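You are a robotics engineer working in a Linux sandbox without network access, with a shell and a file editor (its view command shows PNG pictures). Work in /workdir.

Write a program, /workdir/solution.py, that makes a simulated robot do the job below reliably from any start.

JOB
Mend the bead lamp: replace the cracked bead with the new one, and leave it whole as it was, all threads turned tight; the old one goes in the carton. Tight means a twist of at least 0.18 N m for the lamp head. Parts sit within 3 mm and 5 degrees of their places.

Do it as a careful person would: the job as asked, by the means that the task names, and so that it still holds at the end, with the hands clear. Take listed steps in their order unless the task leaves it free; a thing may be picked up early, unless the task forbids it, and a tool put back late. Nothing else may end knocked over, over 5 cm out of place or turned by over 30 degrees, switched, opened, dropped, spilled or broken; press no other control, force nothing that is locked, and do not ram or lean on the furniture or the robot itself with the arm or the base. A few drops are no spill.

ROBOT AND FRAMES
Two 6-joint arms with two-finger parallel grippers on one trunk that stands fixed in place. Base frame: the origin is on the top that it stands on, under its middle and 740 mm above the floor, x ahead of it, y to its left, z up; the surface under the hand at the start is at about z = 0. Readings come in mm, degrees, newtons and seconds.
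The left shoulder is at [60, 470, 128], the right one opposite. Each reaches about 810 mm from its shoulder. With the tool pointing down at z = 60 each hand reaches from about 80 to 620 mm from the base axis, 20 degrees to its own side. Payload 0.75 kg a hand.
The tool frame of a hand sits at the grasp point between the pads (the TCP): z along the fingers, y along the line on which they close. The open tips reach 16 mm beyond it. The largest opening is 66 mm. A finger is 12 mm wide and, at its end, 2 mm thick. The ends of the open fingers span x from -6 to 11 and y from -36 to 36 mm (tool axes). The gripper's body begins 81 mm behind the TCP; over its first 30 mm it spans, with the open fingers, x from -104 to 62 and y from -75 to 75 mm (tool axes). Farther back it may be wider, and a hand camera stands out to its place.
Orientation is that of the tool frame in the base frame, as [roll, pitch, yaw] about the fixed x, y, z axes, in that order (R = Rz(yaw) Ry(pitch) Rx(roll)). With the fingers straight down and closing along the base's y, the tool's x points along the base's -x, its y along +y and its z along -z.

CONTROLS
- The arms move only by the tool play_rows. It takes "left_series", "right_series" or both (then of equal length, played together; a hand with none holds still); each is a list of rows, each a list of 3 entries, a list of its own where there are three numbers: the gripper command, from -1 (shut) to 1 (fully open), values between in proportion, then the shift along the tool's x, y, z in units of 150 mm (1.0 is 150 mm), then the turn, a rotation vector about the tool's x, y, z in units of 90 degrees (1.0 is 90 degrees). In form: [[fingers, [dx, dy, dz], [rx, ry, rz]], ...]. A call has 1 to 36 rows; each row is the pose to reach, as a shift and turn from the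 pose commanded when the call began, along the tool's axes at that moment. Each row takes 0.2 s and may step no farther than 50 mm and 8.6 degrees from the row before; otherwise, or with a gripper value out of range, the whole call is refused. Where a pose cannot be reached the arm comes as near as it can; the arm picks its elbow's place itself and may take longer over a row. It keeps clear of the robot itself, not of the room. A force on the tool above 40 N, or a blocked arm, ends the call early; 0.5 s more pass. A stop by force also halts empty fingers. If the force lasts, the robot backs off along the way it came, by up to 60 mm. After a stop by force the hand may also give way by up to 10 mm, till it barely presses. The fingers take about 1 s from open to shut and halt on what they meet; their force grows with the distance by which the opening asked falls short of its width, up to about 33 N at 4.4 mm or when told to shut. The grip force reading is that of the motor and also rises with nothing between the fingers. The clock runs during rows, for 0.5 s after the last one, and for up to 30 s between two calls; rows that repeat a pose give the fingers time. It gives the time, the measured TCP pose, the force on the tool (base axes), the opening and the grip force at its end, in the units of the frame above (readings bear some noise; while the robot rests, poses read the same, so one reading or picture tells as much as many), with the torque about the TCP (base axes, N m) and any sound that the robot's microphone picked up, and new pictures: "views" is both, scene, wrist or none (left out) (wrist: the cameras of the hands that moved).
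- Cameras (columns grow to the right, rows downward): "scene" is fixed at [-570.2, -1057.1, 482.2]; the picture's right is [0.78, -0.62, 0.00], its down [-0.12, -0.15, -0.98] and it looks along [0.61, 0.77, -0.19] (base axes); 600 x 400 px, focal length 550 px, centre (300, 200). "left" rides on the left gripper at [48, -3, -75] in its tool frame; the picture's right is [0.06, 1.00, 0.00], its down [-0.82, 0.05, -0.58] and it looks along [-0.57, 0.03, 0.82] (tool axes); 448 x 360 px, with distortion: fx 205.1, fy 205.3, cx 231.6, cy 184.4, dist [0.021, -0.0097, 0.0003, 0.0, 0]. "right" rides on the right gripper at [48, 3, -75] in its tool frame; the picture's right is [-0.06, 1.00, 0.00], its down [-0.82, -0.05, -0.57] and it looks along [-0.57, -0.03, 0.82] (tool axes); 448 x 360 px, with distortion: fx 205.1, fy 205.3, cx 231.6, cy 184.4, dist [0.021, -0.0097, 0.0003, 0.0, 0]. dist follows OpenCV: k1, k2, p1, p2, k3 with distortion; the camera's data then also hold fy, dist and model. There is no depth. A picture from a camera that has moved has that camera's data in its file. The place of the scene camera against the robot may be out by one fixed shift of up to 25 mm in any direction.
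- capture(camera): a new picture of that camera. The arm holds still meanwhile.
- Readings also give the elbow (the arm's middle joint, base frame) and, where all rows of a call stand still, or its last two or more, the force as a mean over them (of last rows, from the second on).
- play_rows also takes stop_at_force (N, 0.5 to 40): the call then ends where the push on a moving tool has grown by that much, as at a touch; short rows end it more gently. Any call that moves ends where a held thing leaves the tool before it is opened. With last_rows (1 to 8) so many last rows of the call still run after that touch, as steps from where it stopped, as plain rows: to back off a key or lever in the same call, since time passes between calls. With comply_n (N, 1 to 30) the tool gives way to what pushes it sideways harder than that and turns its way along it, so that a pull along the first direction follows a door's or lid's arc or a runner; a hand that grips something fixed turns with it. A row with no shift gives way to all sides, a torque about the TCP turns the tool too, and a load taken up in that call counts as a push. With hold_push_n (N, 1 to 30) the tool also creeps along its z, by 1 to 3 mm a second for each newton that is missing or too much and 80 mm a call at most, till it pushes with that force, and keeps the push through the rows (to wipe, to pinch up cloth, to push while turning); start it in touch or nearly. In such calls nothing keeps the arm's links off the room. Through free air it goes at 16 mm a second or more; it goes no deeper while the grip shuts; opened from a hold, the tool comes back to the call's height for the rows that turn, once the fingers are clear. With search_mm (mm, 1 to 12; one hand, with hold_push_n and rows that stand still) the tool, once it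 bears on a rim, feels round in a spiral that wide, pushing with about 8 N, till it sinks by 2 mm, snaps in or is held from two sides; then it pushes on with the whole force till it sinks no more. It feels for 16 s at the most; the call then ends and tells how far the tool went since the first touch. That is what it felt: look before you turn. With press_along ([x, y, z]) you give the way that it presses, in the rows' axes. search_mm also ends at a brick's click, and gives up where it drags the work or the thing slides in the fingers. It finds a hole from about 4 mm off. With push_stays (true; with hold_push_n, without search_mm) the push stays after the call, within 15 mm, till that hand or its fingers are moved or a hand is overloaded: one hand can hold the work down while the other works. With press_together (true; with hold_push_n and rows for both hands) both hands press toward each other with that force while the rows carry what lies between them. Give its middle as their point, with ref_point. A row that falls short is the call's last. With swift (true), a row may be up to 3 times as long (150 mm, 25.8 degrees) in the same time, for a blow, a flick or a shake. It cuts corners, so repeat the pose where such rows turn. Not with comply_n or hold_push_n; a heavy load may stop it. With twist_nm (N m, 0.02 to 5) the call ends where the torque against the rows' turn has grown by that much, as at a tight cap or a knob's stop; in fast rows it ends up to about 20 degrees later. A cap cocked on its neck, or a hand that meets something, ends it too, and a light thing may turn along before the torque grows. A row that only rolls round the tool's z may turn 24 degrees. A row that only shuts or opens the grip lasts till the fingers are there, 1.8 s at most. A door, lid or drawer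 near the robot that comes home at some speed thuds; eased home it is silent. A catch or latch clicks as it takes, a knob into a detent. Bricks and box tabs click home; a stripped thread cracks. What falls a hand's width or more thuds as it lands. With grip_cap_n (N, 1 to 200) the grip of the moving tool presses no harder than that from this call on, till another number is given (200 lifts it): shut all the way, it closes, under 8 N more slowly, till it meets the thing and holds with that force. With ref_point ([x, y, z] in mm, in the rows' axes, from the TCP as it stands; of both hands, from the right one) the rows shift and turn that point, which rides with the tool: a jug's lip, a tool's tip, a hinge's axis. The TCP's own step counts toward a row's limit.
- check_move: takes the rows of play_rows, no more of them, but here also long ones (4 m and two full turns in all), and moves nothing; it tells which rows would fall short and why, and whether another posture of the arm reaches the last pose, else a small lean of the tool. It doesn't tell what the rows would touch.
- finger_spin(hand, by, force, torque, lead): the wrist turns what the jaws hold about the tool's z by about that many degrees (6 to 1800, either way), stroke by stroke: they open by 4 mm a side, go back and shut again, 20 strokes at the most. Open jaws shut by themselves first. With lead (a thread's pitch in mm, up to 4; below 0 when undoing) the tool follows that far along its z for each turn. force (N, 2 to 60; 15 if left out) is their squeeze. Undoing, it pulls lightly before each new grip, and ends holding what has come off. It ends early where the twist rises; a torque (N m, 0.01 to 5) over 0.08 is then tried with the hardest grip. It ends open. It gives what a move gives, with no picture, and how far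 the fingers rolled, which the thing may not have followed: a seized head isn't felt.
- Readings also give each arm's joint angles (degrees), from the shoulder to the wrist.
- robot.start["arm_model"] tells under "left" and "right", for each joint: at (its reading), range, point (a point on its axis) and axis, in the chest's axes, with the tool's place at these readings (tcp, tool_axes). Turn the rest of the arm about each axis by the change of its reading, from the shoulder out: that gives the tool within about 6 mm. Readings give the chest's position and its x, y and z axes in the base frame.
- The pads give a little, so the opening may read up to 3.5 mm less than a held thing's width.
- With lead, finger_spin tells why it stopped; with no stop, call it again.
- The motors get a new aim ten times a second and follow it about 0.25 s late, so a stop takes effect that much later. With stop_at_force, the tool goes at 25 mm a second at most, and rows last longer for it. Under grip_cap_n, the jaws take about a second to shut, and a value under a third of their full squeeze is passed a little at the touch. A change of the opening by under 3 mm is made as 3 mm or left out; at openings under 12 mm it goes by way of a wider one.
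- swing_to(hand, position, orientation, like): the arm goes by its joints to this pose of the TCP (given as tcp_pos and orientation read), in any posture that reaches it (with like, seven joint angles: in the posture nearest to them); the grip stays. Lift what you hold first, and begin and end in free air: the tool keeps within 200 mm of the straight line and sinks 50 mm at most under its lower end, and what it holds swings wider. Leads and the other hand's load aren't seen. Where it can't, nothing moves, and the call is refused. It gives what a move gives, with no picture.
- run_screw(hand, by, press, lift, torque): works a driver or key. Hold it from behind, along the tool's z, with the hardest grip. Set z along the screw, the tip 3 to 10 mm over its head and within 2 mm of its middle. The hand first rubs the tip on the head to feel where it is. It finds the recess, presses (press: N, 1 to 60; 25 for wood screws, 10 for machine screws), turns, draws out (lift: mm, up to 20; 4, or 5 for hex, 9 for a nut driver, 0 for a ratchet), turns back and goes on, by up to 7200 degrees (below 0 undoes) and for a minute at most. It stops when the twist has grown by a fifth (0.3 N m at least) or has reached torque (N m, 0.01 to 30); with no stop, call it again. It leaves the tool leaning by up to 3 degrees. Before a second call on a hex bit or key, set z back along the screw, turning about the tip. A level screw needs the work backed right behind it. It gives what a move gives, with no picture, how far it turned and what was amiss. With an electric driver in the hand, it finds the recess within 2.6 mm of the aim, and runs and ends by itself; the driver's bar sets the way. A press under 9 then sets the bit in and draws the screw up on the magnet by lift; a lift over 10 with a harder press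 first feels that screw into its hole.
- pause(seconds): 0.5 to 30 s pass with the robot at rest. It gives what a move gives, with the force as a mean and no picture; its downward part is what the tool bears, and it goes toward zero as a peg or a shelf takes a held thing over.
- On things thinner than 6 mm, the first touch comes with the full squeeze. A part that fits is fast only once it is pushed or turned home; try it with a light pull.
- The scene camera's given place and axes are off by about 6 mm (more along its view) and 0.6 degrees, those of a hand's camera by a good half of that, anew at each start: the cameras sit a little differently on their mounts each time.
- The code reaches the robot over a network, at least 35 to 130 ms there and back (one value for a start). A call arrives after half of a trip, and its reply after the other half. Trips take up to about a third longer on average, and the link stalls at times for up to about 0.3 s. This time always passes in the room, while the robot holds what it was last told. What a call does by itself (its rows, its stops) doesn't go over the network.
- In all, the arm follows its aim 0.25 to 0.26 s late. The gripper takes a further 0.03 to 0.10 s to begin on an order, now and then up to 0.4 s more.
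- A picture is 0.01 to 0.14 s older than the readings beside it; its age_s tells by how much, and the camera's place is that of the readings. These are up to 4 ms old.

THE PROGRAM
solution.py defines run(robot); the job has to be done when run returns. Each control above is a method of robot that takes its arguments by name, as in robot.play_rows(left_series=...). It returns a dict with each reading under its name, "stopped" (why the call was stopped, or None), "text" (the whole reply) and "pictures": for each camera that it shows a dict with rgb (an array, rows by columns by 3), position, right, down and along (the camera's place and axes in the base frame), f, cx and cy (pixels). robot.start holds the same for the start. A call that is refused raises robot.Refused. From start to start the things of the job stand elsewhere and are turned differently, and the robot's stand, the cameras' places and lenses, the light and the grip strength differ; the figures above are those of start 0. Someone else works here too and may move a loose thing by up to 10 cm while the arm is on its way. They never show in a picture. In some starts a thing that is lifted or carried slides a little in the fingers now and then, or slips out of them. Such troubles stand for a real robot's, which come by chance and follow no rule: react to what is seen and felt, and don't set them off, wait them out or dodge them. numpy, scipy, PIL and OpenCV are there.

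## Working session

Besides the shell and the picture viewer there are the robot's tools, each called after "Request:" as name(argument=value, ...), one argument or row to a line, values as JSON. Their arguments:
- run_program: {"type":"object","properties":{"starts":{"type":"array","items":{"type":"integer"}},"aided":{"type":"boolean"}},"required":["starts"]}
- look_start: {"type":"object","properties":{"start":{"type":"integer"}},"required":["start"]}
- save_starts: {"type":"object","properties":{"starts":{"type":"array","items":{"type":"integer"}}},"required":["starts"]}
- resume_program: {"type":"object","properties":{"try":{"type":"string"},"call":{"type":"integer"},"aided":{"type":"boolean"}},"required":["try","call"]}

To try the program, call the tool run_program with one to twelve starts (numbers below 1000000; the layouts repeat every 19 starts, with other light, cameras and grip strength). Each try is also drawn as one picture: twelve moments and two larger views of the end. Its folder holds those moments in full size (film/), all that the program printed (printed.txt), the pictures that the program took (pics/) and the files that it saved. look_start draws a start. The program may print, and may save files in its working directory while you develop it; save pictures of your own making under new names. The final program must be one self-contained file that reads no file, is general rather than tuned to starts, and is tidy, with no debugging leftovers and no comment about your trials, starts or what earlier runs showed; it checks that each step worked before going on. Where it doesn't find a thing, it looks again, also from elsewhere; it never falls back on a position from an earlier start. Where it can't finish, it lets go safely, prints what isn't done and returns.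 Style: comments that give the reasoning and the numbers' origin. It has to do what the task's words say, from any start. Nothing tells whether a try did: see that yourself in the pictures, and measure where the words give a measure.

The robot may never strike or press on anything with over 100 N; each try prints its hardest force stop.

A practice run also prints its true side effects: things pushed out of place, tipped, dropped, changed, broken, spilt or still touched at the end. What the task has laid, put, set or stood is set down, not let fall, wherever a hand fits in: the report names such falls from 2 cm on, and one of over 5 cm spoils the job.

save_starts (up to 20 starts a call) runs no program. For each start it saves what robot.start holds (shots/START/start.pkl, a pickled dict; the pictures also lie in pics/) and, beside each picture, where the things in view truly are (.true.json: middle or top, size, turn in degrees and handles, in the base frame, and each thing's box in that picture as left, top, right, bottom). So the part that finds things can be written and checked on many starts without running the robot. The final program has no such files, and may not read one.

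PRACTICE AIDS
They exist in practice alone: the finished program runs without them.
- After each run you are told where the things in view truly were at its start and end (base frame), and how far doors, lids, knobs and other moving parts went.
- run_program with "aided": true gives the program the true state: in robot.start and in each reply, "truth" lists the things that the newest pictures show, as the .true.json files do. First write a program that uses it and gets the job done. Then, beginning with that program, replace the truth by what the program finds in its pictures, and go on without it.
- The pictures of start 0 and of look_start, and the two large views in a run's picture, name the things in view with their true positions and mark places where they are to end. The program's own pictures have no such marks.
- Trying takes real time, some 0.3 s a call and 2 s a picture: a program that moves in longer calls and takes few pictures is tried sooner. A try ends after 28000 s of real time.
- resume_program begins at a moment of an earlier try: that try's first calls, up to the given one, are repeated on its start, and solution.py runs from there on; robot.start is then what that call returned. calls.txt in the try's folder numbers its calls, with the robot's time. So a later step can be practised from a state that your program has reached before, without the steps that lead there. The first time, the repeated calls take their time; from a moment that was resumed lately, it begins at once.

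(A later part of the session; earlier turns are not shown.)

```bash
cd /workdir && cat src/30_parts.py src/40_vision.py
```

```text
# ---------------------------------------------------------------------------
# The lamp's parts, as convex solids of revolution. Sizes are measured from pictures of them.
# ---------------------------------------------------------------------------

class Piece:
    """A solid of one colour, turned about z from a profile of (radius, height) corners."""

    def __init__(self, colour, profile):
        self.colour, self.profile = colour, np.array(profile, float)
        radius, height = self.profile[:, :1], self.profile[:, 1:]
        around = np.linspace(0, 2 * np.pi, 72, endpoint=False)
        self.points = np.stack([radius * np.cos(around), radius * np.sin(around), height + 0 * around],
                               -1).reshape(-1, 3)
        self.radius, self.low, self.high = radius.max(), height.min(), height.max()

    def lifted(self, height):
        return Piece(self.colour, self.profile + [0, height])


def arc(radius, height, first, last, middle=0.0):
    """Profile along an ellipse between two latitudes (degrees)."""
    return [(radius * np.cos(a), middle + height * np.sin(a)) for a in DEG * np.linspace(first, last, 13)]


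def mirrored(profile):
    return [(r, -z) for r, z in profile] + list(profile)


class Part:
    """A loose part. Its frame sits at mid-height, z along its hole."""

    def __init__(self, name, pieces, half, seat, grip, width, tilts=()):
        self.name, self.pieces = name, pieces
        self.half = half  # half its height
        self.seat = seat  # height of its middle on the lamp
        self.grip = grip  # height of the TCP above its middle
        self.width = width  # what the fingers read when they hold it
        self.tilts = tilts  # at which it may rest when it has fallen over, in degrees
        self.reversible = len(pieces) == 1  # the beads are the same either way up
        self.radius = max(piece.radius for piece in pieces)
        self.points = np.vstack([piece.points[::3] for piece in pieces])
        self.points[:, 2] = np.clip(self.points[:, 2], -half, half)

    def resting_height(self, rotation):
        """Height of its middle over what it rests on, when it is turned so."""
        return -np.min(self.points @ rotation[2, :3])


ROD_TOP, ROD_RADIUS, DRUM_TOP = 170.0, 5.0, 60.0
FOOT = [Piece("stone", [(69.8, 0), (69.8, 27), (67, 30)]),
        Piece("brass", [(23.5, 30), (26.7, 33), (26.7, 57), (23.5, DRUM_TOP)])]
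BEAD_PIECES = [Piece("teal", arc(26.65, 26.65, -59.7, 59.7))]

# The beads are gripped above their middles, so that the fingers stay clear of the part below,
# and the palm clear of the rod's top.
OLD_BEAD = Part("cracked bead", BEAD_PIECES, half=23, seat=83, grip=14, width=52)
NEW_BEAD = Part("new bead", BEAD_PIECES, half=23, seat=83, grip=11, width=52)
DISC = Part("disc", [Piece("pink", mirrored([(28, 5.1), (24.7, 9)]))],
            half=9, seat=115, grip=11, width=53, tilts=(90,))
SPINDLE = Part("spindle", [Piece("blue", mirrored([(25, 4), (13.8, 17)]))],
               half=17, seat=141, grip=6, width=47, tilts=(50, 90))
HEAD = Part("lamp head", [Piece("white", [(20, -12.5), (20, 16.5), (17.8, 18.5)]),
                          Piece("brass", [(20, -28.5), (20, -12.5)]),
                          Piece("brass", [(9.7, 18.5), (9.7, 27), (8, 28.5)])],
            half=28.5, seat=186.5, grip=2, width=39, tilts=(90,))
SHADE = Part("shade", [Piece("orange", arc(83, 46.3, 0, 78, middle=-37.1)),
                       Piece("brass", [(17, 6.8), (17, 11.7)]),
                       Piece("brass", [(10.8, 11.7), (10.8, 32.2), (8, 35.3)]),
                       Piece("cap", [(8, 35.31)])],
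             half=36, seat=208, grip=33, width=21)


def lamp_pieces(stack):
    """The foot with these parts on it, in a frame on the table under the rod."""
    pieces = FOOT + [piece.lifted(part.seat) for part in stack for piece in part.pieces]
    top = max(piece.high for piece in pieces)
    if top < ROD_TOP:
        pieces.append(Piece("brass", [(ROD_RADIUS, top), (ROD_RADIUS, ROD_TOP)]))
    return pieces


# ---------------------------------------------------------------------------
# Seeing with the hand camera
# ---------------------------------------------------------------------------

# Hue (middle and half-width, degrees), range of saturation and range of brightness, read from
# pictures whose colour cast has been taken out.
COLOURS = {
    "table": (122, 33, 0.10, 0.32, 0.12, 2.0),
    "teal": (183, 22, 0.35, 2.0, 0.12, 2.0),
    "blue": (230, 25, 0.35, 2.0, 0.10, 2.0),
    "pink": (335, 30, 0.14, 2.0, 0.25, 2.0),
    "orange": (22, 15, 0.30, 2.0, 0.62, 2.0),
    "brass": (45, 14, 0.50, 2.0, 0.12, 2.0),
    "cap": (45, 14, 0.50, 2.0, 0.12, 2.0),
    "card": (35, 10, 0.25, 0.72, 0.35, 2.0),
    "white": (0, 200, -1.0, 0.13, 0.45, 2.0),
    "paper": (40, 45, -1.0, 0.30, 0.35, 2.0),
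    "cream": (67, 42, 0.05, 0.45, 0.45, 2.0),
    "stone": (0, 85, -1.0, 0.35, -1.0, 0.75),
    "finger": (0, 200, -1.0, 0.13, -1.0, 0.5),
}
TABLE_TINT = np.array([0.81, 1.0, 0.845], np.float32)  # the table's red, green and blue under neutral light


def soft(value, low, high, edge):
    return np.clip(0.5 + np.minimum(value - low, high - value) / edge, 0, 1)


def sample(image, pixels):
    return cv2.remap(image, pixels.astype(np.float32), None, cv2.INTER_LINEAR, borderMode=cv2.BORDER_REPLICATE)


def paint(image, polygon, value):
    cv2.fillConvexPoly(image, np.round(np.clip(polygon, -5000, 5000) * 16).astype(np.int32), value, shift=4)


class View:
    """One picture, freed of distortion and colour cast, and the arm's readings with it."""

    def __init__(self, picture, eye):
        self.eye, self.read, self.width = eye, eye.arm.read, eye.arm.width
        self.focal = np.array([picture["f"], picture["fy"]])
        self.centre = np.array([picture["cx"], picture["cy"]])
        self.shape = picture["rgb"].shape[:2]
        lens = np.array([[picture["f"], 0, picture["cx"]], [0, picture["fy"], picture["cy"]], [0, 0, 1]])
        source = cv2.initUndistortRectifyMap(lens, np.array(picture["dist"]), None, lens, self.shape[::-1],
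                                             cv2.CV_32FC2)[0]
        rgb = cv2.remap(picture["rgb"].astype(np.float32) / 255, source, None, cv2.INTER_CUBIC,
                        borderMode=cv2.BORDER_REPLICATE)
        self.rgb = cv2.GaussianBlur(np.clip(rgb, 0, 1), (0, 0), 0.6)
        self.hsv = cv2.cvtColor(self.rgb * eye.gains(self.rgb), cv2.COLOR_RGB2HSV)
        self.maps = {}
        self.place()

    def place(self):
        """Where the hand and the camera were, by the newest calibration."""
        arm = self.eye.arm
        self.tool = arm.chain(self.read + arm.offsets)[0]
        self.camera = self.tool @ self.eye.mount
        self.fingers = np.zeros(self.shape, np.uint8)
        for side in (1, -1):
            for corners in FINGER_SHADOW:
                outline = self.pixels(apply(self.tool, (corners + [0, self.width / 2, 0]) * [1, side, 1]))
                paint(self.fingers, cv2.convexHull(outline.astype(np.float32))[:, 0], 1)
        self.fingers = cv2.dilate(self.fingers, np.ones((7, 7), np.uint8))

    def colour(self, name):
        """How well each pixel has this colour, from 0 to 1."""
        if name not in self.maps:
            middle, spread, pale, vivid, dark, bright = COLOURS[name]
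            hue, saturation, value = cv2.split(self.hsv)
            self.maps[name] = (soft((hue - middle + 180) % 360 - 180, -spread, spread, 8)
                               * soft(saturation, pale, vivid, 0.06) * soft(value, dark, bright, 0.1))
        return self.maps[name]

    def pixels(self, points):
        local = apply(inverse(self.camera), points)
        return local[..., :2] / np.maximum(local[..., 2:], 8.0) * self.focal + self.centre

    def depth(self, points):
        return (points - self.camera[:3, 3]) @ self.camera[:3, 2]

    def ray(self, pixels):
        flat = (np.asarray(pixels) - self.centre) / self.focal
        return np.concatenate([flat, np.ones_like(flat[..., :1])], -1) @ self.camera[:3, :3].T

    def on_level(self, pixels, height):
        """Where the rays through these pixels meet a level plane (far away if they never do)."""
        rays, origin = self.ray(pixels), self.camera[:3, 3]
        return origin + rays * (height - origin[2]) / np.minimum(rays[..., 2:], -1e-3)

    def shows(self, points):
        """Which points are inside the picture and not behind a finger."""
        pixels = self.pixels(points)
        inside = np.all((pixels > 5) & (pixels < np.array(self.shape[::-1]) - 6), -1) & (self.depth(points) > 15)
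        between = np.abs(apply(inverse(self.tool), points)[..., 1]) < self.width / 2 + 3
        return inside & (between | (self.lookup(self.fingers, pixels) == 0))

    def silhouette(self, things):
        """Mask of what these (pieces, pose) hide, with a rim of 4 pixels."""
        mask = np.zeros(self.shape, np.uint8)
        for pieces, frame in things:
            for piece in pieces:
                if self.depth(frame[:3, 3]) > 20:
                    paint(mask, Outline(self, piece, frame).polygon, 1)
        return cv2.dilate(mask, np.ones((9, 9), np.uint8))

    def lookup(self, image, pixels):
        x, y = np.moveaxis(np.clip(np.round(pixels), 0, np.array(self.shape[::-1]) - 1).astype(int), -1, 0)
        return image[y, x]

    def across(self, image, pixels, normals, steps):
        """Values of an image along each normal, averaged over three neighbouring lines."""
        line = pixels[:, None] + steps[:, None] * normals[:, None]
        sideways = (normals[:, ::-1] * [1, -1])[:, None]
        return sum(sample(image, line + k * sideways) for k in (-0.8, 0, 0.8)) / 3

    def edges(self, pixels, normals, inner, outer, reach):
        """How far along each normal the inner colour gives way to the outer one; nan if it doesn't."""
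        steps = np.arange(-reach - 3, reach + 3.1, 0.5)
        inside = self.across(self.colour(inner) - self.colour(outer), pixels, normals, steps)
        change = (inside[:, :-12] + inside[:, 2:-10] - inside[:, 10:-2] - inside[:, 12:]) / 2
        rgb = self.across(self.rgb, pixels, normals, steps)
        slope = norm(rgb[:, 7:-5] - rgb[:, 5:-7], axis=2)
        steps = steps[6:-6]
        # The change of colour picks the edge; the steepest slope places it within the pixel.
        merit = np.clip(change + 0.15, 0, 0.8) * slope / (slope + 0.15) * np.exp(-0.4 * (steps / reach) ** 2)
        merit[:, 1:-1] *= (slope[:, 1:-1] >= slope[:, :-2]) & (slope[:, 1:-1] >= slope[:, 2:])
        best, rows = 1 + merit[:, 1:-1].argmax(1), np.arange(len(pixels))
        before, peak, after = (slope[rows, best + k] for k in (-1, 0, 1))
        offsets = steps[best] + 0.25 * (before - after) / np.minimum(before - 2 * peak + after, -1e-6)
        return np.where((merit[rows, best] > 0.03) & (peak > 0.025), offsets, np.nan)


# Two convex lumps that cover what one finger hides (tool axes, y from its inner face).
FINGER_SHADOW = [np.array([(7.3, 0, 16.5), (7.3, 2, 16.5), (-2.5, 0, 16.5), (17, 12, -20), (-18, 0, -52), (-18, 40, -52)]),
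                 np.array([(17, 12, -20), (20, 70, -22), (-18, 0, -58), (-18, 70, -58), (20, 20, -58)], float)]


class Outline:
    """The silhouette of one piece at a pose, as a polygon and as points every 3 pixels."""

    def __init__(self, view, piece, frame):
        self.piece = piece
        points = apply(frame, piece.points)
        pixels = view.pixels(points)
        hull = cv2.convexHull(pixels.astype(np.float32), returnPoints=False)[:, 0]
        self.polygon = pixels[hull]
        sides = np.roll(self.polygon, -1, 0) - self.polygon
        length = norm(sides, axis=1) + 1e-9
        total = np.r_[0, np.cumsum(length)]
        count = int(np.clip(total[-1] / 3, 16, 160))
        marks = (np.arange(count) + 0.5) * total[-1] / count
        side = np.searchsorted(total, marks) - 1
        share = ((marks - total[side]) / length[side])[:, None]
        self.points = (1 - share) * points[hull[side]] + share * points[np.roll(hull, -1)[side]]
        self.pixels = view.pixels(self.points)
        self.normals = (sides / length[:, None])[side, ::-1] * [1, -1]
        # Of two pieces on one axis, the one nearer the camera's height hides the other.
        height = apply(inverse(frame), view.camera[:3, 3])[2]
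        self.distance = max(piece.low - height, height - piece.high, 0)


class Sighting:
    """The pose of a body of revolution that best explains a picture's edges.

    guess is its pose so far, doubt how far that may be off: (sideways, along its axis, tilt).
    cover lists the (pieces, pose) of things in front of it, and mark is a point of the body
    with the pixel at which it has been seen.
    """

    def __init__(self, view, pieces, guess, doubt, cover=(), mark=None):
        self.view, self.pieces, self.pose = view, pieces, guess
        self.hidden = view.silhouette(cover)
        self.information, self.match, self.count = np.zeros((5, 5)), 0.0, 0
        prior = np.diag(np.array(doubt, float)[[0, 0, 1, 2, 2]] ** -2)
        scale = view.focal[0] / max(view.depth(guess[:3, 3]), 60)
        reach = int(np.clip(2.5 * doubt[0] * scale, 4, 24))
        change = np.zeros(5)
        for reach in [r for r in (24, 18, 13, 9, 6, 4, 4) if r <= reach] + [3, 2, 2]:
            points, normals, targets, self.count = self.gather(reach)
            if len(points) < 12:
                self.match = 0.0
                return
            found = len(points)
            if mark:  # it counts as eight edge points each way
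                points = np.vstack([points, [mark[0]] * 16])
                normals = np.vstack([normals, np.tile(np.eye(2), (8, 1))])
                targets = np.vstack([targets, [mark[1]] * 16])
            for _ in range(3):
                misfit, jacobian = self.misfit(points, normals, targets)
                # Neighbouring edge points err together, so each counts as if it were 1 px off or more.
                spread = max(reach / 4, 0.5)
                weights = 1 / (1 + (misfit / spread) ** 2) ** 2 / (2 * spread) ** 2
                weights[found:] = 1 / (2 * spread) ** 2
                self.information = jacobian.T @ (jacobian * weights[:, None])
                step = -np.linalg.solve(self.information + prior, jacobian.T @ (weights * misfit) + prior @ change)
                change += step
                self.pose = self.pose @ pose(step[:3], rot([step[3], step[4], 0]))
            self.match = np.sum(np.abs(misfit[:found]) < max(1, 0.6 * scale)) / self.count
        self.covariance = np.linalg.inv(self.information + prior)

    def gather(self, reach):
        """Edge points found near the visible outlines, and how many were looked for."""
        view = self.view
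        outlines = sorted((Outline(view, piece, self.pose) for piece in self.pieces), key=lambda o: -o.distance)
        self.labels = np.zeros(view.shape, np.uint8)
        for label, outline in enumerate(outlines, 1):
            paint(self.labels, outline.polygon, label)
        self.colours = ["table"] + [outline.piece.colour for outline in outlines]
        found, count = [np.zeros((0, 7))], 0
        for label, outline in enumerate(outlines, 1):
            pixels, normals = outline.pixels, outline.normals
            behind = view.lookup(self.labels, pixels + 2.5 * normals)
            visible = (view.shows(outline.points) & (view.lookup(self.hidden, pixels) == 0) & (behind < label)
                       & (view.lookup(self.labels, pixels - 2.5 * normals) == label))
            for other in np.unique(behind[visible]):
                if self.colours[other] != self.colours[label]:
                    chosen = visible & (behind == other)
                    offsets = view.edges(pixels[chosen], normals[chosen], self.colours[label], self.colours[other],
                                         reach)
                    found.append(np.c_[apply(inverse(self.pose), outline.points[chosen]), normals[chosen],
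                                       pixels[chosen] + offsets[:, None] * normals[chosen]][~np.isnan(offsets)])
                    count += chosen.sum()
        found = np.vstack(found)
        return found[:, :3], found[:, 3:5], found[:, 5:], count

    def misfit(self, points, normals, targets):
        """Distances (pixels) from the found edges, and how they change with the pose."""
        view = self.view
        frame = inverse(view.camera) @ self.pose
        local = apply(frame, points)
        depth = np.maximum(local[:, 2:], 8.0)
        flat, scaled = local[:, :2] / depth, normals * view.focal
        slope = (np.c_[scaled, -np.sum(scaled * flat, 1)] / depth) @ frame[:3, :3]
        return (np.sum((flat * view.focal + view.centre - targets) * normals, 1),
                np.c_[slope, np.cross(points, slope)[:, :2]])



# Turns of up to a right angle, 3 degrees apart: the ways a hole can lie against the line of sight.
FACINGS = np.array([rot(DEG * np.array([x, y, 0])) for x in range(-90, 91, 3) for y in range(-90, 91, 3)
                    if np.hypot(x, y) <= 90])
MOUTH_DEPTH = 1.0  # the dark bore, 5.4 mm in radius, begins this far down a chamfer


def mouth_scores(view, part, centre, frames):
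    """For each turn of a bead, how far the picture speaks for (or against) a dark mouth there."""
    value = np.ascontiguousarray(view.hsv[..., 2])

    def brightness(radius):
        ring = Piece(None, [(radius, part.half - MOUTH_DEPTH)]).points[::6]
        return np.sort(sample(value, view.pixels(centre + ring @ np.swapaxes(frames, 1, 2))), axis=1)
    # Shade and glints change one side of a ring only. A mouth is 30 to 80 percent darker than its rim.
    contrast = 1 - brightness(3.6).mean(1) / (brightness(9.5)[:, 2] + 0.02)
    sight = view.camera[:3, 3] - centre
    return (contrast - 0.15) * np.clip(4 * (frames[:, :, 2] @ sight - part.half) / norm(sight), 0, 1)


def flat_scores(view, part, centre, holes):
    """For each way of a round bead's hole, how well its outline with the flats lies on edges."""
    sight = view.camera[:3, 3] - centre
    slant = np.arcsin(part.radius / norm(sight))
    outward = Piece(None, [(np.cos(slant), np.sin(slant))]).points @ swing(UP, sight).T
    rays = part.radius * outward - sight
    # Where a flat cuts into the ball's outline, the outline lies this angle behind the ball's own.
    out, along = np.abs(holes @ outward.T), np.abs(holes @ rays.T) / norm(rays, axis=1)
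    behind = np.arccos(part.half / np.maximum(part.radius * np.hypot(out, along), part.half)) - np.arctan2(along, out)
    outline = centre + part.radius * np.cos(np.maximum(behind, 0))[..., None] * outward
    slope = np.sqrt(sum(cv2.Scharr(view.rgb, -1, *way, scale=1 / 16) ** 2 for way in ((1, 0), (0, 1))).sum(2))
    return sample(slope / (slope + 0.06), view.pixels(outline)).mean(1)


def sight_part(view, part, guess, doubt):
    """A sighting of a loose part. The round outlines of bead and spindle leave the axis nearly free."""
    sighting = Sighting(view, part.pieces, guess, doubt)
    centre, ball = sighting.pose[:3, 3], part.pieces is BEAD_PIECES
    if not (ball or part is SPINDLE) or sighting.match < 0.2 or view.depth(centre) < 2 * part.radius:
        return sighting
    frames = swing(UP, view.camera[:3, 3] - centre) @ FACINGS
    holes = frames[:, :, 2]
    mouths = mouth_scores(view, part, centre, frames)
    scores = mouths + 2 * flat_scores(view, part, centre, holes) if ball else mouths
    best = scores.argmax()
    hole = (np.maximum(0, scores - scores[best] + 0.08) * (holes @ holes[best] > 0.96)) @ holes
    guess = pose(centre, swing(UP, hole))
    if mouths[best] > 0.15:
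        mouth = (part.half - MOUTH_DEPTH) * UP
        return Sighting(view, part.pieces, guess, (2, 2, 10 * DEG), mark=(mouth, view.pixels(apply(guess, mouth))))
    return Sighting(view, part.pieces, guess, (2, 2, 1 * DEG)) if ball else sighting


def cracked(sighting):
    """Whether a bead seen from close by shows the cream lines of a crack; they cover 2 to 4 percent of it."""
    view = sighting.view
    face = np.zeros(view.shape, np.uint8)
    paint(face, Outline(view, Piece(None, arc(22, 22, -80, 80)), sighting.pose).polygon, 1)
    return np.sum(view.colour("cream") * face) > 0.007 * face.sum()
```

```bash
cd /workdir && cat src/50_eye.py src/60_scene.py
```

```text
class Wedge:
    """The last 30 mm of one open finger as the hand camera sees it, in tool axes."""

    colour, low, high = "finger", -13.5, 16.5
    CORNERS = np.array([(7.3, 0, high), (7.3, 2, high), (-2.5, 0, high), (14.8, 9.8, low), (-9.4, 0.9, low)])

    def __init__(self, side, width):
        self.points = (self.CORNERS + [0, width / 2, 0]) * [1, side, 1]


def blob_guesses(view, main, height):
    """Upright poses at this height at which one piece of a body would explain a patch of its colour."""
    middle = (main.low + main.high) / 2 * UP
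    mask = ((view.colour(main.colour) - view.colour("table") > 0.5) & (view.fingers == 0)).astype(np.uint8)
    _, _, boxes, centroids = cv2.connectedComponentsWithStats(cv2.morphologyEx(mask, cv2.MORPH_OPEN, np.ones((3, 3))))
    for area, centroid in sorted(zip(boxes[1:, 4], centroids[1:].tolist()), reverse=True)[:8]:
        aim = np.array(centroid)
        for _ in range(3):
            # The patch may be cut by the picture's border or a finger, so compare like with like.
            guess = pose(view.on_level(aim, height + middle[2]) - middle)
            drawn = np.zeros(view.shape, np.uint8)
            paint(drawn, Outline(view, main, guess).polygon, 1)
            moments = cv2.moments(drawn * (view.fingers == 0), True)
            if moments["m00"] < 100:
                break
            aim += centroid - np.array([moments["m10"], moments["m01"]]) / moments["m00"]
        else:
            if 0.3 < area / moments["m00"] < 1.8:
                yield guess


def best_of(sightings):
    return max(sightings, key=lambda sighting: sighting.match, default=None)


class Eye:
    """The hand camera. It calibrates itself and the arm from the things it sees.

    The readings come from the motors and miss the true pose by up to 6 degrees. Constant joint
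    offsets and a shift of the camera on its mount explain that to about a millimetre. Every
    sighting of an upright thing on the table, or of the fingertips, tells about them.
    """

    # Spread of the unknowns, from the robot's data: joints, the mount's shift and its turn.
    DOUBT = np.r_[DEG * np.array([0.5, 2, 2, 3, 3, 3]), 4, 4, 10, DEG * np.array([0.4, 0.4, 0.4])]
    JOINT_SCATTER = 0.15 * DEG  # what constant offsets leave unexplained, at each joint

    def __init__(self, robot, arm):
        self.robot, self.arm = robot, arm
        picture = robot.start["pictures"][arm.side]
        axes = np.transpose([picture["right"], picture["down"], picture["along"]])
        self.stated_mount = inverse(arm.pose) @ pose(picture["position"], rot(rotvec(axes)))
        self.mount = self.stated_mount
        self.balance = None
        self.records = []  # joint readings, pose seen from the camera, its covariance, stand
        self.stands = []  # places where a thing has stood untouched through some sightings
        self.errors = np.zeros(12)

    def gains(self, rgb):
        """White balance, from the first picture that shows enough of the green table."""
        if self.balance is None:
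            hue, saturation, value = cv2.split(cv2.cvtColor(rgb, cv2.COLOR_RGB2HSV))
            table = (np.abs(hue - 130) < 50) & (saturation > 0.1) & (saturation < 0.4) & (value > 0.2) & (value < 0.95)
            if table.mean() < 0.1:
                return np.ones(3, np.float32)
            tint = np.median(rgb[table], axis=0)
            self.balance = TABLE_TINT * tint[1] / tint
        return self.balance

    def look(self):
        return View(self.robot.capture(camera=self.arm.side)["pictures"][self.arm.side], self)

    def see_fingertips(self, view):
        """Measure where the camera sits against the fingers; tells whether they were made out."""
        view.fingers[:] = 0
        sighting = Sighting(view, [Wedge(side, view.width) for side in (1, -1)], view.tool, (5, 8, 0.3 * DEG))
        found = sighting.match > 0.53  # a third of the outline is the wedge's cut, which shows no edge
        if found:
            self.learn(sighting, None)
        view.place()
        return found

    def new_stand(self, position):
        self.stands.append(np.array(position, float))
        return len(self.stands) - 1

    def learn(self, sighting, stand):
        """Add a sighting of an upright thing at a stand (None: the fingertips) and calibrate anew."""
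        loose = np.diag(np.array([100, 100, 100, 0.5, 0.5]) ** -2.0)
        floor = np.diag(np.array([0.2, 0.2, 0.4, 0.1 * DEG, 0.1 * DEG]) ** 2)  # errors of the shapes
        self.records.append((sighting.view.read, inverse(sighting.view.camera) @ sighting.pose,
                             np.linalg.inv(sighting.information + loose) + floor, stand))
        if self.calibrate()[-1] > 80 and stand is not None:  # far beyond chance: the thing was moved
            self.records[-1] = self.records[-1][:3] + (self.new_stand(sighting.pose[:3, 3] * [1, 1, 0]),)
            self.calibrate()

    def misfits(self, unknowns):
        mount = self.stated_mount @ pose(unknowns[6:9], rot(unknowns[9:12]))
        tools = self.arm.chain(np.array([record[0] for record in self.records]) + unknowns[:6])[0]
        rows = []
        for tool, (_, seen, _, stand) in zip(tools, self.records):
            body = tool if stand is None else pose([*unknowns[12 + 2 * stand:14 + 2 * stand], self.stands[stand][2]])
            error = inverse(tool @ mount @ seen) @ body
            rows.append([*error[:3, 3], -error[1, 2], error[0, 2]])
        return np.array(rows)

    def calibrate(self):
        """Least squares over all sightings; gives each one's squared misfit in units of its spread."""
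        unknowns = np.r_[self.errors, np.ravel([stand[:2] for stand in self.stands])]
        prior = np.r_[self.DOUBT ** -2, np.full(len(unknowns) - 12, 1e-6)]
        for round_ in range(5):
            misfits = self.misfits(unknowns)
            jacobians = np.stack([(self.misfits(unknowns + 1e-4 * step) - misfits) / 1e-4
                                  for step in np.eye(len(unknowns))], -1)
            normal, gradient = np.diag(prior), np.r_[prior[:12] * unknowns[:12], 0 * prior[12:]]
            surprises = []
            for misfit, jacobian, record in zip(misfits, jacobians, self.records):
                joints = jacobian[:, :6] * self.JOINT_SCATTER
                weight = np.linalg.inv(record[2] + joints @ joints.T)
                surprises.append(misfit @ weight @ misfit)
                if round_ > 1:  # a sighting that disagrees with the rest counts for less
                    weight /= 1 + surprises[-1] / 15
                normal = normal + jacobian.T @ weight @ jacobian
                gradient = gradient + jacobian.T @ weight @ misfit
            unknowns -= np.linalg.solve(normal, gradient)
        self.covariance = np.linalg.inv(normal)
        self.errors, self.arm.offsets = unknowns[:12], unknowns[:6]
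        self.mount = self.stated_mount @ pose(unknowns[6:9], rot(unknowns[9:12]))
        for stand, place in zip(self.stands, unknowns[12:].reshape(-1, 2)):
            stand[:2] = place
        return surprises


# ---------------------------------------------------------------------------
# What stands where on the table
# ---------------------------------------------------------------------------

class Scene:
    """The things on the table: where they are, what room is left, what the hand must avoid."""

    CELL = 4.0  # of the maps drawn from above
    CARTON, CARTON_RIM, CARTON_FLOOR = 65.0, 28.0, 4.0  # half its side, and two heights
    LEAFLET, LEAFLET_TOP, LEAFLET_LEAN = 210.0, 265.0, 27 * DEG  # half its width; it leans back

    def __init__(self, arm):
        self.base = arm.shoulder * [1, 1, 0]
        self.cells = np.stack(np.meshgrid(np.arange(-200, 800, self.CELL), np.arange(-500, 1200, self.CELL), [0.0],
                                          indexing="ij"), -1)[:, :, 0]
        self.bare = np.zeros(self.cells.shape[:2], np.uint8)  # where the table itself has been seen
        self.lamp = self.carton = self.leaflet = None  # poses on the table
        self.stack = [OLD_BEAD, DISC, SPINDLE, HEAD, SHADE]  # on the lamp, from the bottom up
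        self.loose = {}  # part: its pose

    def seat(self, part):
        return raised(self.lamp, part.seat)

    @property
    def top(self):
        """Height of the lamp as it is now."""
        return max(piece.high for piece in lamp_pieces(self.stack))

    def things(self):
        lamp = [] if self.lamp is None else [(lamp_pieces(self.stack), self.lamp)]
        return lamp + [(part.pieces, frame) for part, frame in self.loose.items()]

    def evidence(self, views, colour, height, cover=()):
        """Maps from above at one height: this colour against the table's, and what was in sight."""
        total, count = np.zeros((2,) + self.bare.shape, np.float32)
        for view in views:
            points = self.cells + height * UP
            pixels = view.pixels(points)
            seen = view.shows(points) & (view.lookup(view.silhouette(self.things() + list(cover)), pixels) == 0)
            total += seen * view.lookup(view.colour(colour) - view.colour("table"), pixels)
            count += seen
        return total / np.maximum(count, 1), np.minimum(count, 1)

    def note_bare_table(self, view):
        self.bare |= view.shows(self.cells) & (view.lookup(view.colour("table"), view.pixels(self.cells)) > 0.5)

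    def match(self, evidence, seen, regions, turns):
        """Best pose of a template, how well the maps agree with it, and how much of it was seen.

        regions(x, y) gives the masks of where the colour should be and where the table should be.
        """
        steps = np.arange(-64, 65) * self.CELL
        offsets = np.stack(np.meshgrid(steps, steps, [0.0], indexing="ij"), -1)[:, :, 0]
        best = (-np.inf, None, None, None)
        for turn in turns:
            local = offsets @ rot(turn * UP)
            inside, around = regions(local[..., 0], local[..., 1])
            kernel = (inside / inside.sum() - around / around.sum()).astype(np.float32) / 2
            score = cv2.filter2D(evidence, -1, kernel, borderType=cv2.BORDER_CONSTANT)
            cell = np.unravel_index(score.argmax(), score.shape)
            if score[cell] > best[0]:
                best = (score[cell], cell, turn, kernel)
        score, cell, turn, kernel = best
        share = cv2.filter2D(seen, -1, np.abs(kernel), borderType=cv2.BORDER_CONSTANT)[cell]
        return pose(self.cells[cell], rot(turn * UP)), score / max(share, 0.01), share

    def see_leaflet(self, views):
        """The leaflet's lower edge: paper behind it, table before it and beyond both ends."""
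        def regions(x, y):
            paper = (x > 0) & (x < 24) & (np.abs(y) < self.LEAFLET)
            return paper, (x > -16) & (x < 24) & (np.abs(y) < self.LEAFLET + 40) & ~paper
        frame, agreement, share = self.match(*self.evidence(views, "paper", 0), regions, np.arange(-45, 46, 1.5) * DEG)
        if agreement > 0.5 and share > 0.6:
            self.leaflet = frame
        return self.leaflet is not None

    def see_carton(self, views, cover=()):
        """The carton: card just inside a 130 mm square and table round it. The board is 20 mm smaller."""
        def regions(x, y):
            size = np.maximum(np.abs(x), np.abs(y)) - self.CARTON
            return (size < -1) & (size > -9), (size > 8) & (size < 20)
        evidence, seen = self.evidence(views, "card", 0.8 * self.CARTON_RIM, cover)
        if self.carton is not None:  # things are moved by 100 mm at most
            near = norm(self.cells - self.carton[:3, 3], axis=-1) < 260
            evidence, seen = evidence * near, seen * near
        frame, agreement, share = self.match(evidence, seen, regions, np.arange(0, 90, 5) * DEG)
        found = agreement > 0.72 and share > (0.85 if self.carton is None else 0.55)
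        if found:
            self.carton = frame
        return found

    def in_carton(self, point):
        return np.abs(apply(inverse(self.carton), point)[:2]).max() < self.CARTON - 15

    def covered(self, part):
        """Whether the shade has fallen over a loose part, or too near it for the fingers."""
        return (part is not SHADE and SHADE in self.loose and part in self.loose
                and norm((self.loose[SHADE] - self.loose[part])[:2, 3]) < SHADE.radius + part.radius + 15)

    def vacant(self, place, part):
        """How far a place is from the fixed things, and from the loose ones that could be taken for this part."""
        colours = {piece.colour for piece in part.pieces if piece.radius > part.radius / 3}
        return self.distance(place, ignore=[other for other in self.loose if other is part
                                            or not any(piece.colour in colours for piece in other.pieces)])

    def distance(self, points, ignore=()):
        """How far points are from everything but the table (a lower bound, negative inside)."""
        height = points[..., 2]
        # The robot's own pole and the arm's foot, then the lamp and the loose parts, as (place, radius, top).
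        posts = [(np.zeros(3), 50, 900), (self.base, 100, 22), (self.base, 60, 170)]
        if self.lamp is not None and "lamp" not in ignore:
            posts += [(self.lamp[:3, 3], max(piece.radius, 10), piece.high) for piece in lamp_pieces(self.stack)]
        for part, frame in self.loose.items():
            for piece in part.pieces * (part not in ignore):
                corners = apply(frame, piece.points)
                posts.append((frame[:3, 3], norm((corners - frame[:3, 3])[:, :2], axis=1).max(), corners[:, 2].max()))
        gaps = [np.maximum(np.hypot(points[..., 0] - at[0], points[..., 1] - at[1]) - radius, height - top)
                for at, radius, top in posts]
        if self.carton is not None:
            size = np.abs(apply(inverse(self.carton), points)[..., :2]).max(-1)
            gaps.append(np.maximum(np.abs(size - self.CARTON + 1.5) - 1.5, height - self.CARTON_RIM))
        if self.leaflet is not None:
            behind, along, _ = np.moveaxis(apply(inverse(self.leaflet), points), -1, 0)
            face = height * np.sin(self.LEAFLET_LEAN) - behind * np.cos(self.LEAFLET_LEAN)
            gaps.append(np.max([face, np.abs(along) - self.LEAFLET, height - self.LEAFLET_TOP], axis=0))
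        return np.min(gaps, axis=0)

    def free_spots(self, part, near):
        """Places on bare table with room for a part, the nearest of the roomy ones first."""
        bare = cv2.morphologyEx(self.bare, cv2.MORPH_CLOSE, np.ones((3, 3)))
        room = cv2.distanceTransform(bare, cv2.DIST_L2, 5)[::3, ::3] * self.CELL
        cells = self.cells[::3, ::3]
        reach = norm(cells - self.base, axis=-1)
        # A roomy place lets the open fingers pass all round the part. At 170 to 430 mm from the
        # shoulder the hand can both stand upright and lean, and 190 mm from the pole its motor
        # housing clears that whichever way it is turned. A place may lack up to 30 mm of all this.
        lack = np.max([part.radius + 35 - room, part.radius + 65 - self.distance(cells), 190 - norm(cells, axis=-1),
                       170 + part.radius - reach, (reach - 430) / 2, 0 * room], axis=0)
        # The robot stands at the table's edge, over which a part could roll.
        cost = norm(cells - near * [1, 1, 0], axis=-1) + 100 * lack + 3 * np.maximum(0, 120 - cells[..., 0])
        return cells[lack < 30][np.argsort(cost[lack < 30])]

    def rule_out(self, point, radius):
        self.bare[norm(self.cells - point * [1, 1, 0], axis=-1) < radius] = 0
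```

```bash
cd /workdir && cat src/70_hand.py src/80_finder.py
```

```text
# ---------------------------------------------------------------------------
# Moving the hand among the things
# ---------------------------------------------------------------------------

def lattice(x, y, z):
    """Points over the faces of a box, 25 mm apart at most."""
    axes = [np.linspace(low, high, 2 + int((high - low) // 25)) for low, high in (x, y, z)]
    points = np.stack(np.meshgrid(*axes), -1).reshape(-1, 3)
    return points[np.any((points == points.min(0)) | (points == points.max(0)), axis=1)]


class Hand:
    """The left hand, what it holds, and its ways round the things in the scene."""

    PAD = 2.0  # the pads' middle lies this far along the tool's x
    PALM = 74.0  # a rod between the fingers is felt to meet the gripper this far behind the TCP
    # Body, camera, motor housing and wrist, in tool axes, from the robot's data.
    BODY = np.vstack([lattice((-30, 30), (-75, 75), (-115, -81)), lattice((30, 62), (-22, 22), (-100, -68)),
                      lattice((-104, -30), (-38, 38), (-135, -88)), lattice((-40, 40), (-40, 40), (-230, -135))])

    def __init__(self, arm, eye, scene):
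        self.arm, self.eye, self.scene = arm, eye, scene
        self.held = None
        self.hold = np.eye(4)  # pose of the held part in the tool's frame
        self.span = 0.0  # the opening at which the fingers met it
        self.lost = None  # a part that slipped out, and its pose just then
        self.met = None  # the posture in which the arm last met something unforeseen

    # ----- keeping clear -----

    def finger_points(self, width):
        """Corners of the tapering fingers, every 12 mm from their tips."""
        z = np.arange(16.5, -70, -12)
        broad, thick = np.interp(-z, [-16.5, 20, 55], [5, 15, 27]), np.interp(-z, [-16.5, 20, 55], [2, 12, 24])
        return np.vstack([np.c_[self.PAD + x * broad, side * (width / 2 + y * thick), z]
                          for x in (-1, 1) for y in (0, 1) for side in (-1, 1)])

    def clearance(self, q, ignore=(), table=0.0, load=True):
        """Least gap between the scene and the hand, its load and the arm, for each posture.

        The gap to the table counts as if it were wider by `table`.
        """
        tools, axes, pivots = self.arm.chain(q)
        points = [self.BODY, self.finger_points(self.arm.OPENING)]
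        if self.held and load:
            points.append(apply(self.hold, self.held.points[::5]))
        points = np.vstack(points) @ np.swapaxes(tools[:, :3, :3], 1, 2) + tools[:, None, :3, 3]
        shoulder, elbow, wrist = pivots[:, 1, None], pivots[:, 2, None], pivots[:, 4, None]
        # The upper arm is bent: its bar passes behind the elbow by a fifth of its length.
        bar = elbow - shoulder + 0.2 * np.cross(elbow - shoulder, axes[:, 1, None])
        upper_arm = shoulder + np.linspace(0.55, 1, 5)[:, None] * bar
        forearm = elbow + np.linspace(0, 1, 8)[:, None] * (wrist - elbow)
        gaps = [self.scene.distance(limb, ignore).min(1) - radius
                for limb, radius in ((points, 0), (upper_arm, 30), (forearm, 42))]
        if self.met is not None:  # angles count at the links' length of 300 mm
            gaps.append(300 * np.abs(q - self.met)[:, :3].max(1))
        return np.min(gaps + [points[..., 2].min(1) + table], axis=0)

    def feasible(self, goals, margin, **options):
        """Which tool poses are within reach and this far clear, and how awkward each posture is."""
        q, usable = self.arm.solve(goals)
        if usable.any():
            usable[usable] = self.clearance(q[usable], **options) > margin
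        # A turned forearm and a nearly straight wrist make the hand less exact; an upper arm
        # that leans far back sweeps low over the table.
        awkward = (np.abs(q[:, 3]) + 2 * np.maximum(0, 45 * DEG - q[:, 4]) + 0.1 * np.abs(q[:, 5])
                   + 2 * np.maximum(0, -40 * DEG - q[:, 1]))
        return usable, awkward

    def detour(self, frame, height, reach):
        """A tool pose lifted to at least this height and drawn in to at most this reach."""
        out = (frame[:3, 3] - self.scene.base) * [1, 1, 0]
        return pose(max(0, height - frame[2, 3]) * UP - max(0, norm(out) - reach) * unit(out)) @ frame

    def route(self, goal):
        """The shortest of some joint-space ways to a tool pose that keeps clear; None if none does."""
        arm = self.arm
        end, reached = arm.solve([goal])
        if not reached[0]:
            return None
        ways = []
        for height in (0, 130, 200, 260, 300, 350):
            for reach in (1000, 230):
                # Up from the start, across (drawn in, if need be), and down to the goal.
                first, ok = arm.solve([self.detour(arm.pose, height, r) for r in (1000, reach)], arm.q)
                last, fine = arm.solve([self.detour(goal, height, r) for r in (reach, 1000)], end[0])
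                corners = [arm.q, *first[ok], *last[fine], end[0]]
                legs = [np.linspace(a, b, 3 + int(np.abs(b - a).max() / (3 * DEG)))
                        for a, b in zip(corners, corners[1:]) if np.abs(b - a).max() > 0.2 * DEG]
                if not legs:
                    return []
                places = arm.chain(np.vstack(legs))[0][:, :3, 3]
                run = np.r_[0, np.cumsum(norm(np.diff(places, axis=0), axis=1))]
                ways.append((run[-1] + 40 * len(legs), legs, run))
        ends = np.minimum(self.clearance(np.array([arm.q, end[0]])), 8) - 3
        for spare in (25, 12, 5):
            for _, legs, run in sorted(ways, key=lambda way: way[0]):
                # So much to spare on the way, tapering to what there is at its ends.
                needed = np.minimum(spare, np.minimum(ends[0] + 0.25 * run, ends[1] + 0.25 * (run[-1] - run)))
                if np.all(self.clearance(np.vstack(legs)) > needed):
                    return legs
        return None

    def travel(self, *goals):
        """Go to the first of these tool poses to which there is a clear way."""
        arm = self.arm
        for goal in goals:
            legs = self.route(goal)
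            if legs is None:
                continue
            for leg in legs:
                if not arm.follow(arm.paced(leg)):
                    arm.still(3)
                    self.check_hold()
                    self.met = arm.q
                    arm.follow(arm.paced(np.linspace(arm.q, leg[0], 30), 0.5))
                    raise Trouble("the arm was stopped on its way")
            self.check_hold()
            return goal
        raise Trouble("the hand has no clear way to where it has to go")

    def slide(self, goal, guard=None):
        """Straight to a tool pose, slowly and ready to stop if a guard force is given."""
        finished = self.arm.straight(goal, **({} if guard is None else {"stop_at_force": guard}))
        if not finished:
            self.arm.still(2)
        self.check_hold()
        return finished

    def withdraw(self, distance):
        """Back out along the fingers, or upwards where the arm cannot go that way."""
        tool = self.arm.pose
        inward = unit((self.scene.base - tool[:3, 3]) * [1, 1, 0])
        for way in (-tool[:3, 2], UP, UP + inward):
            goal = pose(distance * unit(way)) @ tool
            if self.arm.line(goal) is not None:
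                self.slide(goal)
                return

    def lower(self, goal):
        """Down through the height of a tool pose in 3 mm steps, till the hand lags behind them.

        Each step corrects the drift of the one before. A plain creep would drift by up to
        4 mm while the joints take up their play.
        """
        for height in (12, 9, 6, 3, 0, -3, -6):
            self.slide(raised(goal, height))
            if height <= 0 and self.arm.pose[2, 3] > goal[2, 3] + height + 3.5:
                break

    def push_down(self, force, **options):
        self.arm.still(5, hold_push_n=force, press_along=(-self.arm.pose[2, :3]).tolist(), **options)
        self.check_hold()

    def feel_for_hole(self, radius):
        """The held part bears on a rim: circle round till it sinks. Its chamfers take only 1 mm."""
        self.push_down(5, search_mm=radius)

    def press(self, lowest):
        """Creep down till something bears the hand with 3 N, or it is below this height; tells which."""
        for _ in range(5):
            before = self.arm.pose
            self.push_down(3)
            if self.arm.pose[2, 3] < lowest:
                return False
            if before[2, 3] - self.arm.pose[2, 3] < 0.7:
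                break
        return True

    # ----- looking -----

    def vantages(self, point, distance, aims=None, rolls=(0, 30, -30, 60, -60, 90, -90), leans=(0, 15, -15, 30, 45)):
        """Tool poses from which a point shows at this distance, clear of the fingers and their load.

        An aim is the point's place in the picture, in focal lengths from its centre.
        """
        if aims is None:
            across = {None: 0.0, SHADE: 0.85}.get(self.held, 0.58)
            aims = [(across, -0.4), (-across, -0.4)] if across else [(0, -0.35)]
        outward = bearing(point - self.scene.base)
        goals, costs = [], []
        for aim in aims:
            seen = apply(self.eye.mount, distance * unit(np.r_[aim, 1]))
            for roll in rolls:
                for lean in leans:
                    axes = hand_axes(outward + roll * DEG, lean * DEG)
                    goals.append(pose(point - axes @ seen, axes))
                    costs.append(abs(lean) * 2 * DEG + norm(goals[-1][:3, 3] - self.arm.pose[:3, 3]) / 1000)
        usable, awkward = self.feasible(goals, 25)
        return [goals[k] for k in np.argsort(awkward + costs) if usable[k]]

    def views_from(self, goals):
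        """A view from each of these tool poses to which there is a clear way."""
        for goal in goals:
            if self.route(goal) is not None:
                self.travel(goal)
                yield self.eye.look()

    def look_at(self, point, distance):
        for factor in (1, 1.3, 1.7):
            for view in self.views_from(self.vantages(point, factor * distance)[:4]):
                return view
        raise Trouble("there is nowhere to look from")

    # ----- holding -----

    @property
    def load_pose(self):
        return self.arm.pose @ self.hold

    def cover(self, view):
        return [(self.held.pieces, view.tool @ self.hold)] if self.held else []

    def check_hold(self):
        if self.held and self.arm.width < self.span - 12:
            self.lost, self.held = (self.held, self.load_pose), None
            raise Trouble("the %s slipped out of the fingers" % self.lost[0].name)

    def measure_hold(self, needed=True):
        """See how the part sits in the fingers now, as it may have slid; gives the view."""
        view = self.eye.look()
        best = sight_part(view, self.held, view.tool @ self.hold, (3, 3, 4 * DEG))
        if best.match < 0.7:  # it may have swung about the pads, or turned into line as they shut
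            hole = self.hold[:3, 2]
            ways = [rot([0, tilt * DEG, 0]) @ (hole * [1, 0, 1]) for tilt in (0, 20, -20, 45, -45)] + [hole * [0, 1, 0]]
            guesses = [view.tool @ pose(self.hold[:3, 3], swing(hole, way) @ self.hold[:3, :3]) for way in ways]
            best = best_of([best] + [sight_part(view, self.held, guess, (8, 8, 12 * DEG)) for guess in guesses])
        if best.match > 0.4:
            self.hold = inverse(view.tool) @ best.pose
        else:
            self.arm.still(3)
            self.check_hold()
            if needed:
                raise Trouble("the %s cannot be made out in the fingers" % self.held.name)
        if self.held.reversible and self.hold[2, 2] > 0:
            self.hold = self.hold @ pose(rotation=rot([np.pi, 0, 0]))
        return view

    @property
    def hold_tilt(self):
        return angle_between(-self.hold[:3, 2], UP)

    def grip_pose(self, part, frame, axes):
        """The tool pose with these axes that has a part between the pads."""
        offset = np.array([self.PAD * (part is not HEAD), 0, part.grip])  # the head is turned about the tool's z
        return pose(frame[:3, 3] - axes @ offset, axes)

    def carrying(self, position, axes=None):
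        """The tool pose that puts the held part upright at a position, by the least turn from these axes."""
        axes = self.arm.pose[:3, :3] if axes is None else axes
        axes = swing(axes @ self.hold[:3, 2], UP) @ axes
        return pose(position - axes @ self.hold[:3, 3], axes)

    def shut_on(self, part, frame):
        """Close the fingers on a part at this pose; tells whether they have it, by its waist or its ends."""
        self.arm.set_opening(0)
        self.hold, self.span = inverse(self.arm.pose) @ frame, self.arm.width
        widths = [part.width] + [2 * part.half] * (abs(self.hold[1, 2]) > 0.2 and part is not SHADE)
        if min(widths) - 8 < self.span < max(widths) + 8:
            self.held = part
        else:
            self.let_go()
        return self.held is part

    def let_go(self, opening=Arm.OPENING):
        self.held = None
        self.arm.set_opening(opening)


# ---------------------------------------------------------------------------
# Finding things
# ---------------------------------------------------------------------------

class Finder:
    """Looks for the lamp, the parts and the carton, and keeps the scene up to date."""

    def __init__(self, hand):
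        self.hand, self.arm, self.eye, self.scene = hand, hand.arm, hand.eye, hand.scene

    def stations(self, wide=False):
        """Tool poses over everything on the table; the wide ring shows its far parts too."""
        rings = [(190, 350, 0, (75, 25, -25, -75)), (330, 330, 15, (-100, -70, -40, -5, 30, 65, 100))]
        return [pose(self.scene.base + reach * towards(angle * DEG) + height * UP, hand_axes(angle * DEG, lean * DEG))
                for reach, height, lean, angles in rings[:1 + wide] for angle in angles]

    def search(self, near, distances):
        """Views of where a thing was last, and then of the whole table, the nearest parts first."""
        stations = self.stations(wide=True)
        if near is not None:
            for distance in distances:
                yield self.hand.look_at(near, distance)
            stations.sort(key=lambda station: norm(apply(station, np.array([-60, 0, 340])) - near))
        yield from self.hand.views_from(stations)

    def survey(self):
        """Look round, calibrate on the lamp, and find the leaflet, the new bead and the carton."""
        views = list(self.hand.views_from(self.stations()))
        tips_seen = any(self.eye.see_fingertips(view) for view in views[::-1])
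        for view in views:
            view.place()
        sighting = best_of(filter(None, (self.spot_lamp(view) for view in views)))
        if sighting is None:
            self.find_lamp()
        else:
            self.scene.lamp = pose(sighting.pose[:3, 3] * [1, 1, 0])
        views += self.calibrate()
        if not tips_seen:
            any(self.eye.see_fingertips(view) for view in views[::-1])
        more = self.search(None, ())
        while True:
            for view in views:
                view.place()
                self.scene.note_bare_table(view)
            self.scene.see_leaflet(views)
            self.scene.see_carton(views)
            if NEW_BEAD not in self.scene.loose:
                sighting = best_of(filter(None, (self.spot(view, NEW_BEAD) for view in views)))
                if sighting:
                    self.scene.loose[NEW_BEAD] = sighting.pose
            missing = [name for name, thing in (("new bead", self.scene.loose.get(NEW_BEAD)),
                                                ("carton", self.scene.carton)) if thing is None]
            view = next(more, None) if missing or self.scene.leaflet is None else None
            if view is None:
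                break
            views.append(view)
        if missing:
            raise Trouble("the %s was not found" % " or the ".join(missing))

    def calibrate(self):
        """Look at the lamp with the hand rolled, leaned and off to the side; gives the views.

        Rolling tells the wrist's errors from the camera's, leaning gives the hand's length, and
        the views from the side give its roll.
        """
        self.eye.new_stand(self.scene.lamp[:3, 3] * [1, 1, 0])
        views = []
        for aim, roll, lean in (((0, -0.2), 0, 0), ((0, -0.2), 120, 0), ((0.55, -0.25), 0, 0), ((0, -0.2), 0, 25),
                                ((-0.55, -0.25), 0, 0), ((0, -0.2), -120, 0)):
            point = raised(self.scene.lamp, self.scene.top - 50)[:3, 3]
            goals = [goal for distance in (190, 220, 170) for goal in self.hand.vantages(
                point, distance, aims=[aim], rolls=[roll], leans=[lean, lean + 12])]
            view = next(self.hand.views_from(goals), None)
            sighting = view and self.spot_lamp(view)
            if sighting and sighting.match > 0.72:
                self.eye.learn(sighting, len(self.eye.stands) - 1)
                self.scene.lamp = pose(self.eye.stands[-1])
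                views.append(view)
        if len(views) < 3:
            raise Trouble("the lamp could not be seen well enough to calibrate on")
        return views

    # ----- the lamp -----

    def spot_lamp(self, view):
        """The lamp in one view: where it was last, or else anywhere. None if it isn't seen."""
        pieces, cover = lamp_pieces(self.scene.stack), self.hand.cover(view)
        sightings = []
        if self.scene.lamp is not None:
            tilt = (1 if len(self.eye.records) > 4 else 4) * DEG  # before calibration, as the readings' error
            sightings.append(Sighting(view, pieces, pose(self.scene.lamp[:3, 3] * [1, 1, 0]), (5, 3, tilt), cover))
        if not sightings or sightings[0].match < 0.72:
            # The shade hides all that is under it; without it any wide piece may be the one in sight.
            for piece in [piece for piece in pieces if piece.radius > (80 if SHADE in self.scene.stack else 22)]:
                sightings += [Sighting(view, pieces, guess, (15, 15, 4 * DEG), cover)
                              for guess in blob_guesses(view, piece, 0)]
        return best_of(sighting for sighting in sightings if sighting.match > 0.6 and sighting.count > 50)

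    def track_lamp(self, view):
        """Update the lamp's place from one view; gives how far off it was, or infinity if unseen."""
        sighting = self.spot_lamp(view)
        if sighting is None:
            return np.inf
        # The rod's top is what has to be met, so the lamp is placed by that.
        before, self.scene.lamp = self.scene.lamp, pose(apply(sighting.pose, ROD_TOP * UP) - ROD_TOP * UP)
        return 0.0 if before is None else norm((self.scene.lamp - before)[:2, 3])

    def find_lamp(self):
        near = None if self.scene.lamp is None else raised(self.scene.lamp, 100)[:3, 3]
        for view in self.search(near, (400,)):
            if self.track_lamp(view) < np.inf:
                return
        raise Trouble("the lamp was not found")

    def seated(self, view, part, lift=0.0):
        """The sighting of a part on its own near its seat on the lamp; None if it isn't there."""
        for doubt in (3, 8):
            sighting = Sighting(view, part.pieces, raised(self.scene.seat(part), lift), (doubt, 4, 2 * DEG))
            if sighting.match > 0.5 and sighting.count > 40:
                return sighting
        return None

    def perched(self, view, part):
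        """The sighting of a part that lies askew on the lamp's top; None if it doesn't."""
        top = raised(self.scene.lamp, self.scene.top)
        middle = pose((part is not SHADE) * part.half * UP)  # the shade hangs round what bears it
        guesses = [top @ pose(rotation=rot(tilt * DEG * towards(turn * DEG))) @ middle
                   for tilt in (10, 30) for turn in range(0, 360, 45)]
        rough = best_of(Sighting(view, part.pieces, guess, (6, 6, 10 * DEG)) for guess in guesses)
        sighting = sight_part(view, part, rough.pose, (3, 3, 5 * DEG))
        near = norm((sighting.pose - top @ middle)[:3, 3]) < 30
        return sighting if near and sighting.match > 0.6 and sighting.count > 60 else None

    # ----- loose parts -----

    def plausible(self, sighting, part, known):
        """Whether a sighting is of this part lying about, and not of a drawing or of its twin."""
        place, view = sighting.pose[:3, 3], sighting.view
        bottom = place[2] - part.resting_height(sighting.pose)
        around = view.pixels(place * [1, 1, 0] + [105 * towards(angle) for angle in np.arange(0, 2 * np.pi, 0.2)])
        strayed = known is not None and norm(place - known[:3, 3]) > 40
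        if part.pieces is BEAD_PIECES and strayed and view.depth(place) < 200 and cracked(sighting) != (part is OLD_BEAD):
            return False
        return (sighting.match > 0.55 and sighting.count > 15 and -15 < bottom < 45  # the lamp's foot is 30 high
                and view.shows(apply(sighting.pose, part.points)).mean() > 0.6
                and view.lookup(view.colour("table"), around).mean() > 0.15
                and self.scene.vacant(place, part) > 5 and norm(place - self.scene.base) < 850)

    def spot(self, view, part, known=None):
        """A loose part in one view: as it was last, else upright anywhere, else fallen over. None if unseen."""
        cues = [piece for piece in part.pieces if piece.radius > part.radius / 3]
        upright = [guess for piece in cues for guess in blob_guesses(view, piece, part.half + 4)
                   if self.scene.vacant(guess[:3, 3], part) > -25]
        fallen = [pose(guess[:3, 3], rot(tilt * DEG * towards(turn * DEG))) for guess in upright for tilt in part.tilts
                  for turn in range(0, 180 if part.reversible and tilt == 90 else 360, 30)]
        best = None
        for guesses in ([known] if known is not None else [], upright, fallen):
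            rough = [Sighting(view, part.pieces, guess, (10, 10, 8 * DEG)) for guess in guesses]
            fine = [sight_part(view, part, sighting.pose, (4, 4, 10 * DEG))
                    for sighting in sorted(rough, key=lambda sighting: -sighting.match)[:6] if sighting.match > 0.25]
            best = best_of([sighting for sighting in fine if self.plausible(sighting, part, known)] + [best] * bool(best))
            if best and best.match > 0.85:
                break
        return best

    def track(self, view, part):
        """Update a loose part's pose from one view; tells whether it is still about where it was."""
        before = self.scene.loose[part]
        sighting = sight_part(view, part, before, (4, 4, 6 * DEG))
        there = sighting.match > 0.5 and sighting.count > 30 and norm((sighting.pose - before)[:3, 3]) < 14
        if there:
            self.scene.loose[part] = sighting.pose
        return there

    def find(self, part):
        """Find a loose part, and take its pose from close by."""
        close = 130 + 1.3 * part.radius
        known = self.scene.loose.pop(part, None)
        for view in self.search(None if known is None else known[:3, 3], (close, 340)):
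            sighting = self.spot(view, part, known)
            if sighting and not (view.depth(sighting.pose[:3, 3]) < 1.35 * close and sighting.match > 0.7):
                sighting = self.spot(self.hand.look_at(sighting.pose[:3, 3], close), part, known)
            if sighting:
                self.scene.loose[part] = sighting.pose
                return
        raise Trouble("the %s was not found" % part.name)

    def find_carton(self):
        for view in self.search(raised(self.scene.carton, 14)[:3, 3], (330, 450)):
            if self.scene.see_carton([view], self.hand.cover(view)):
                return
        raise Trouble("the carton was not found")
```

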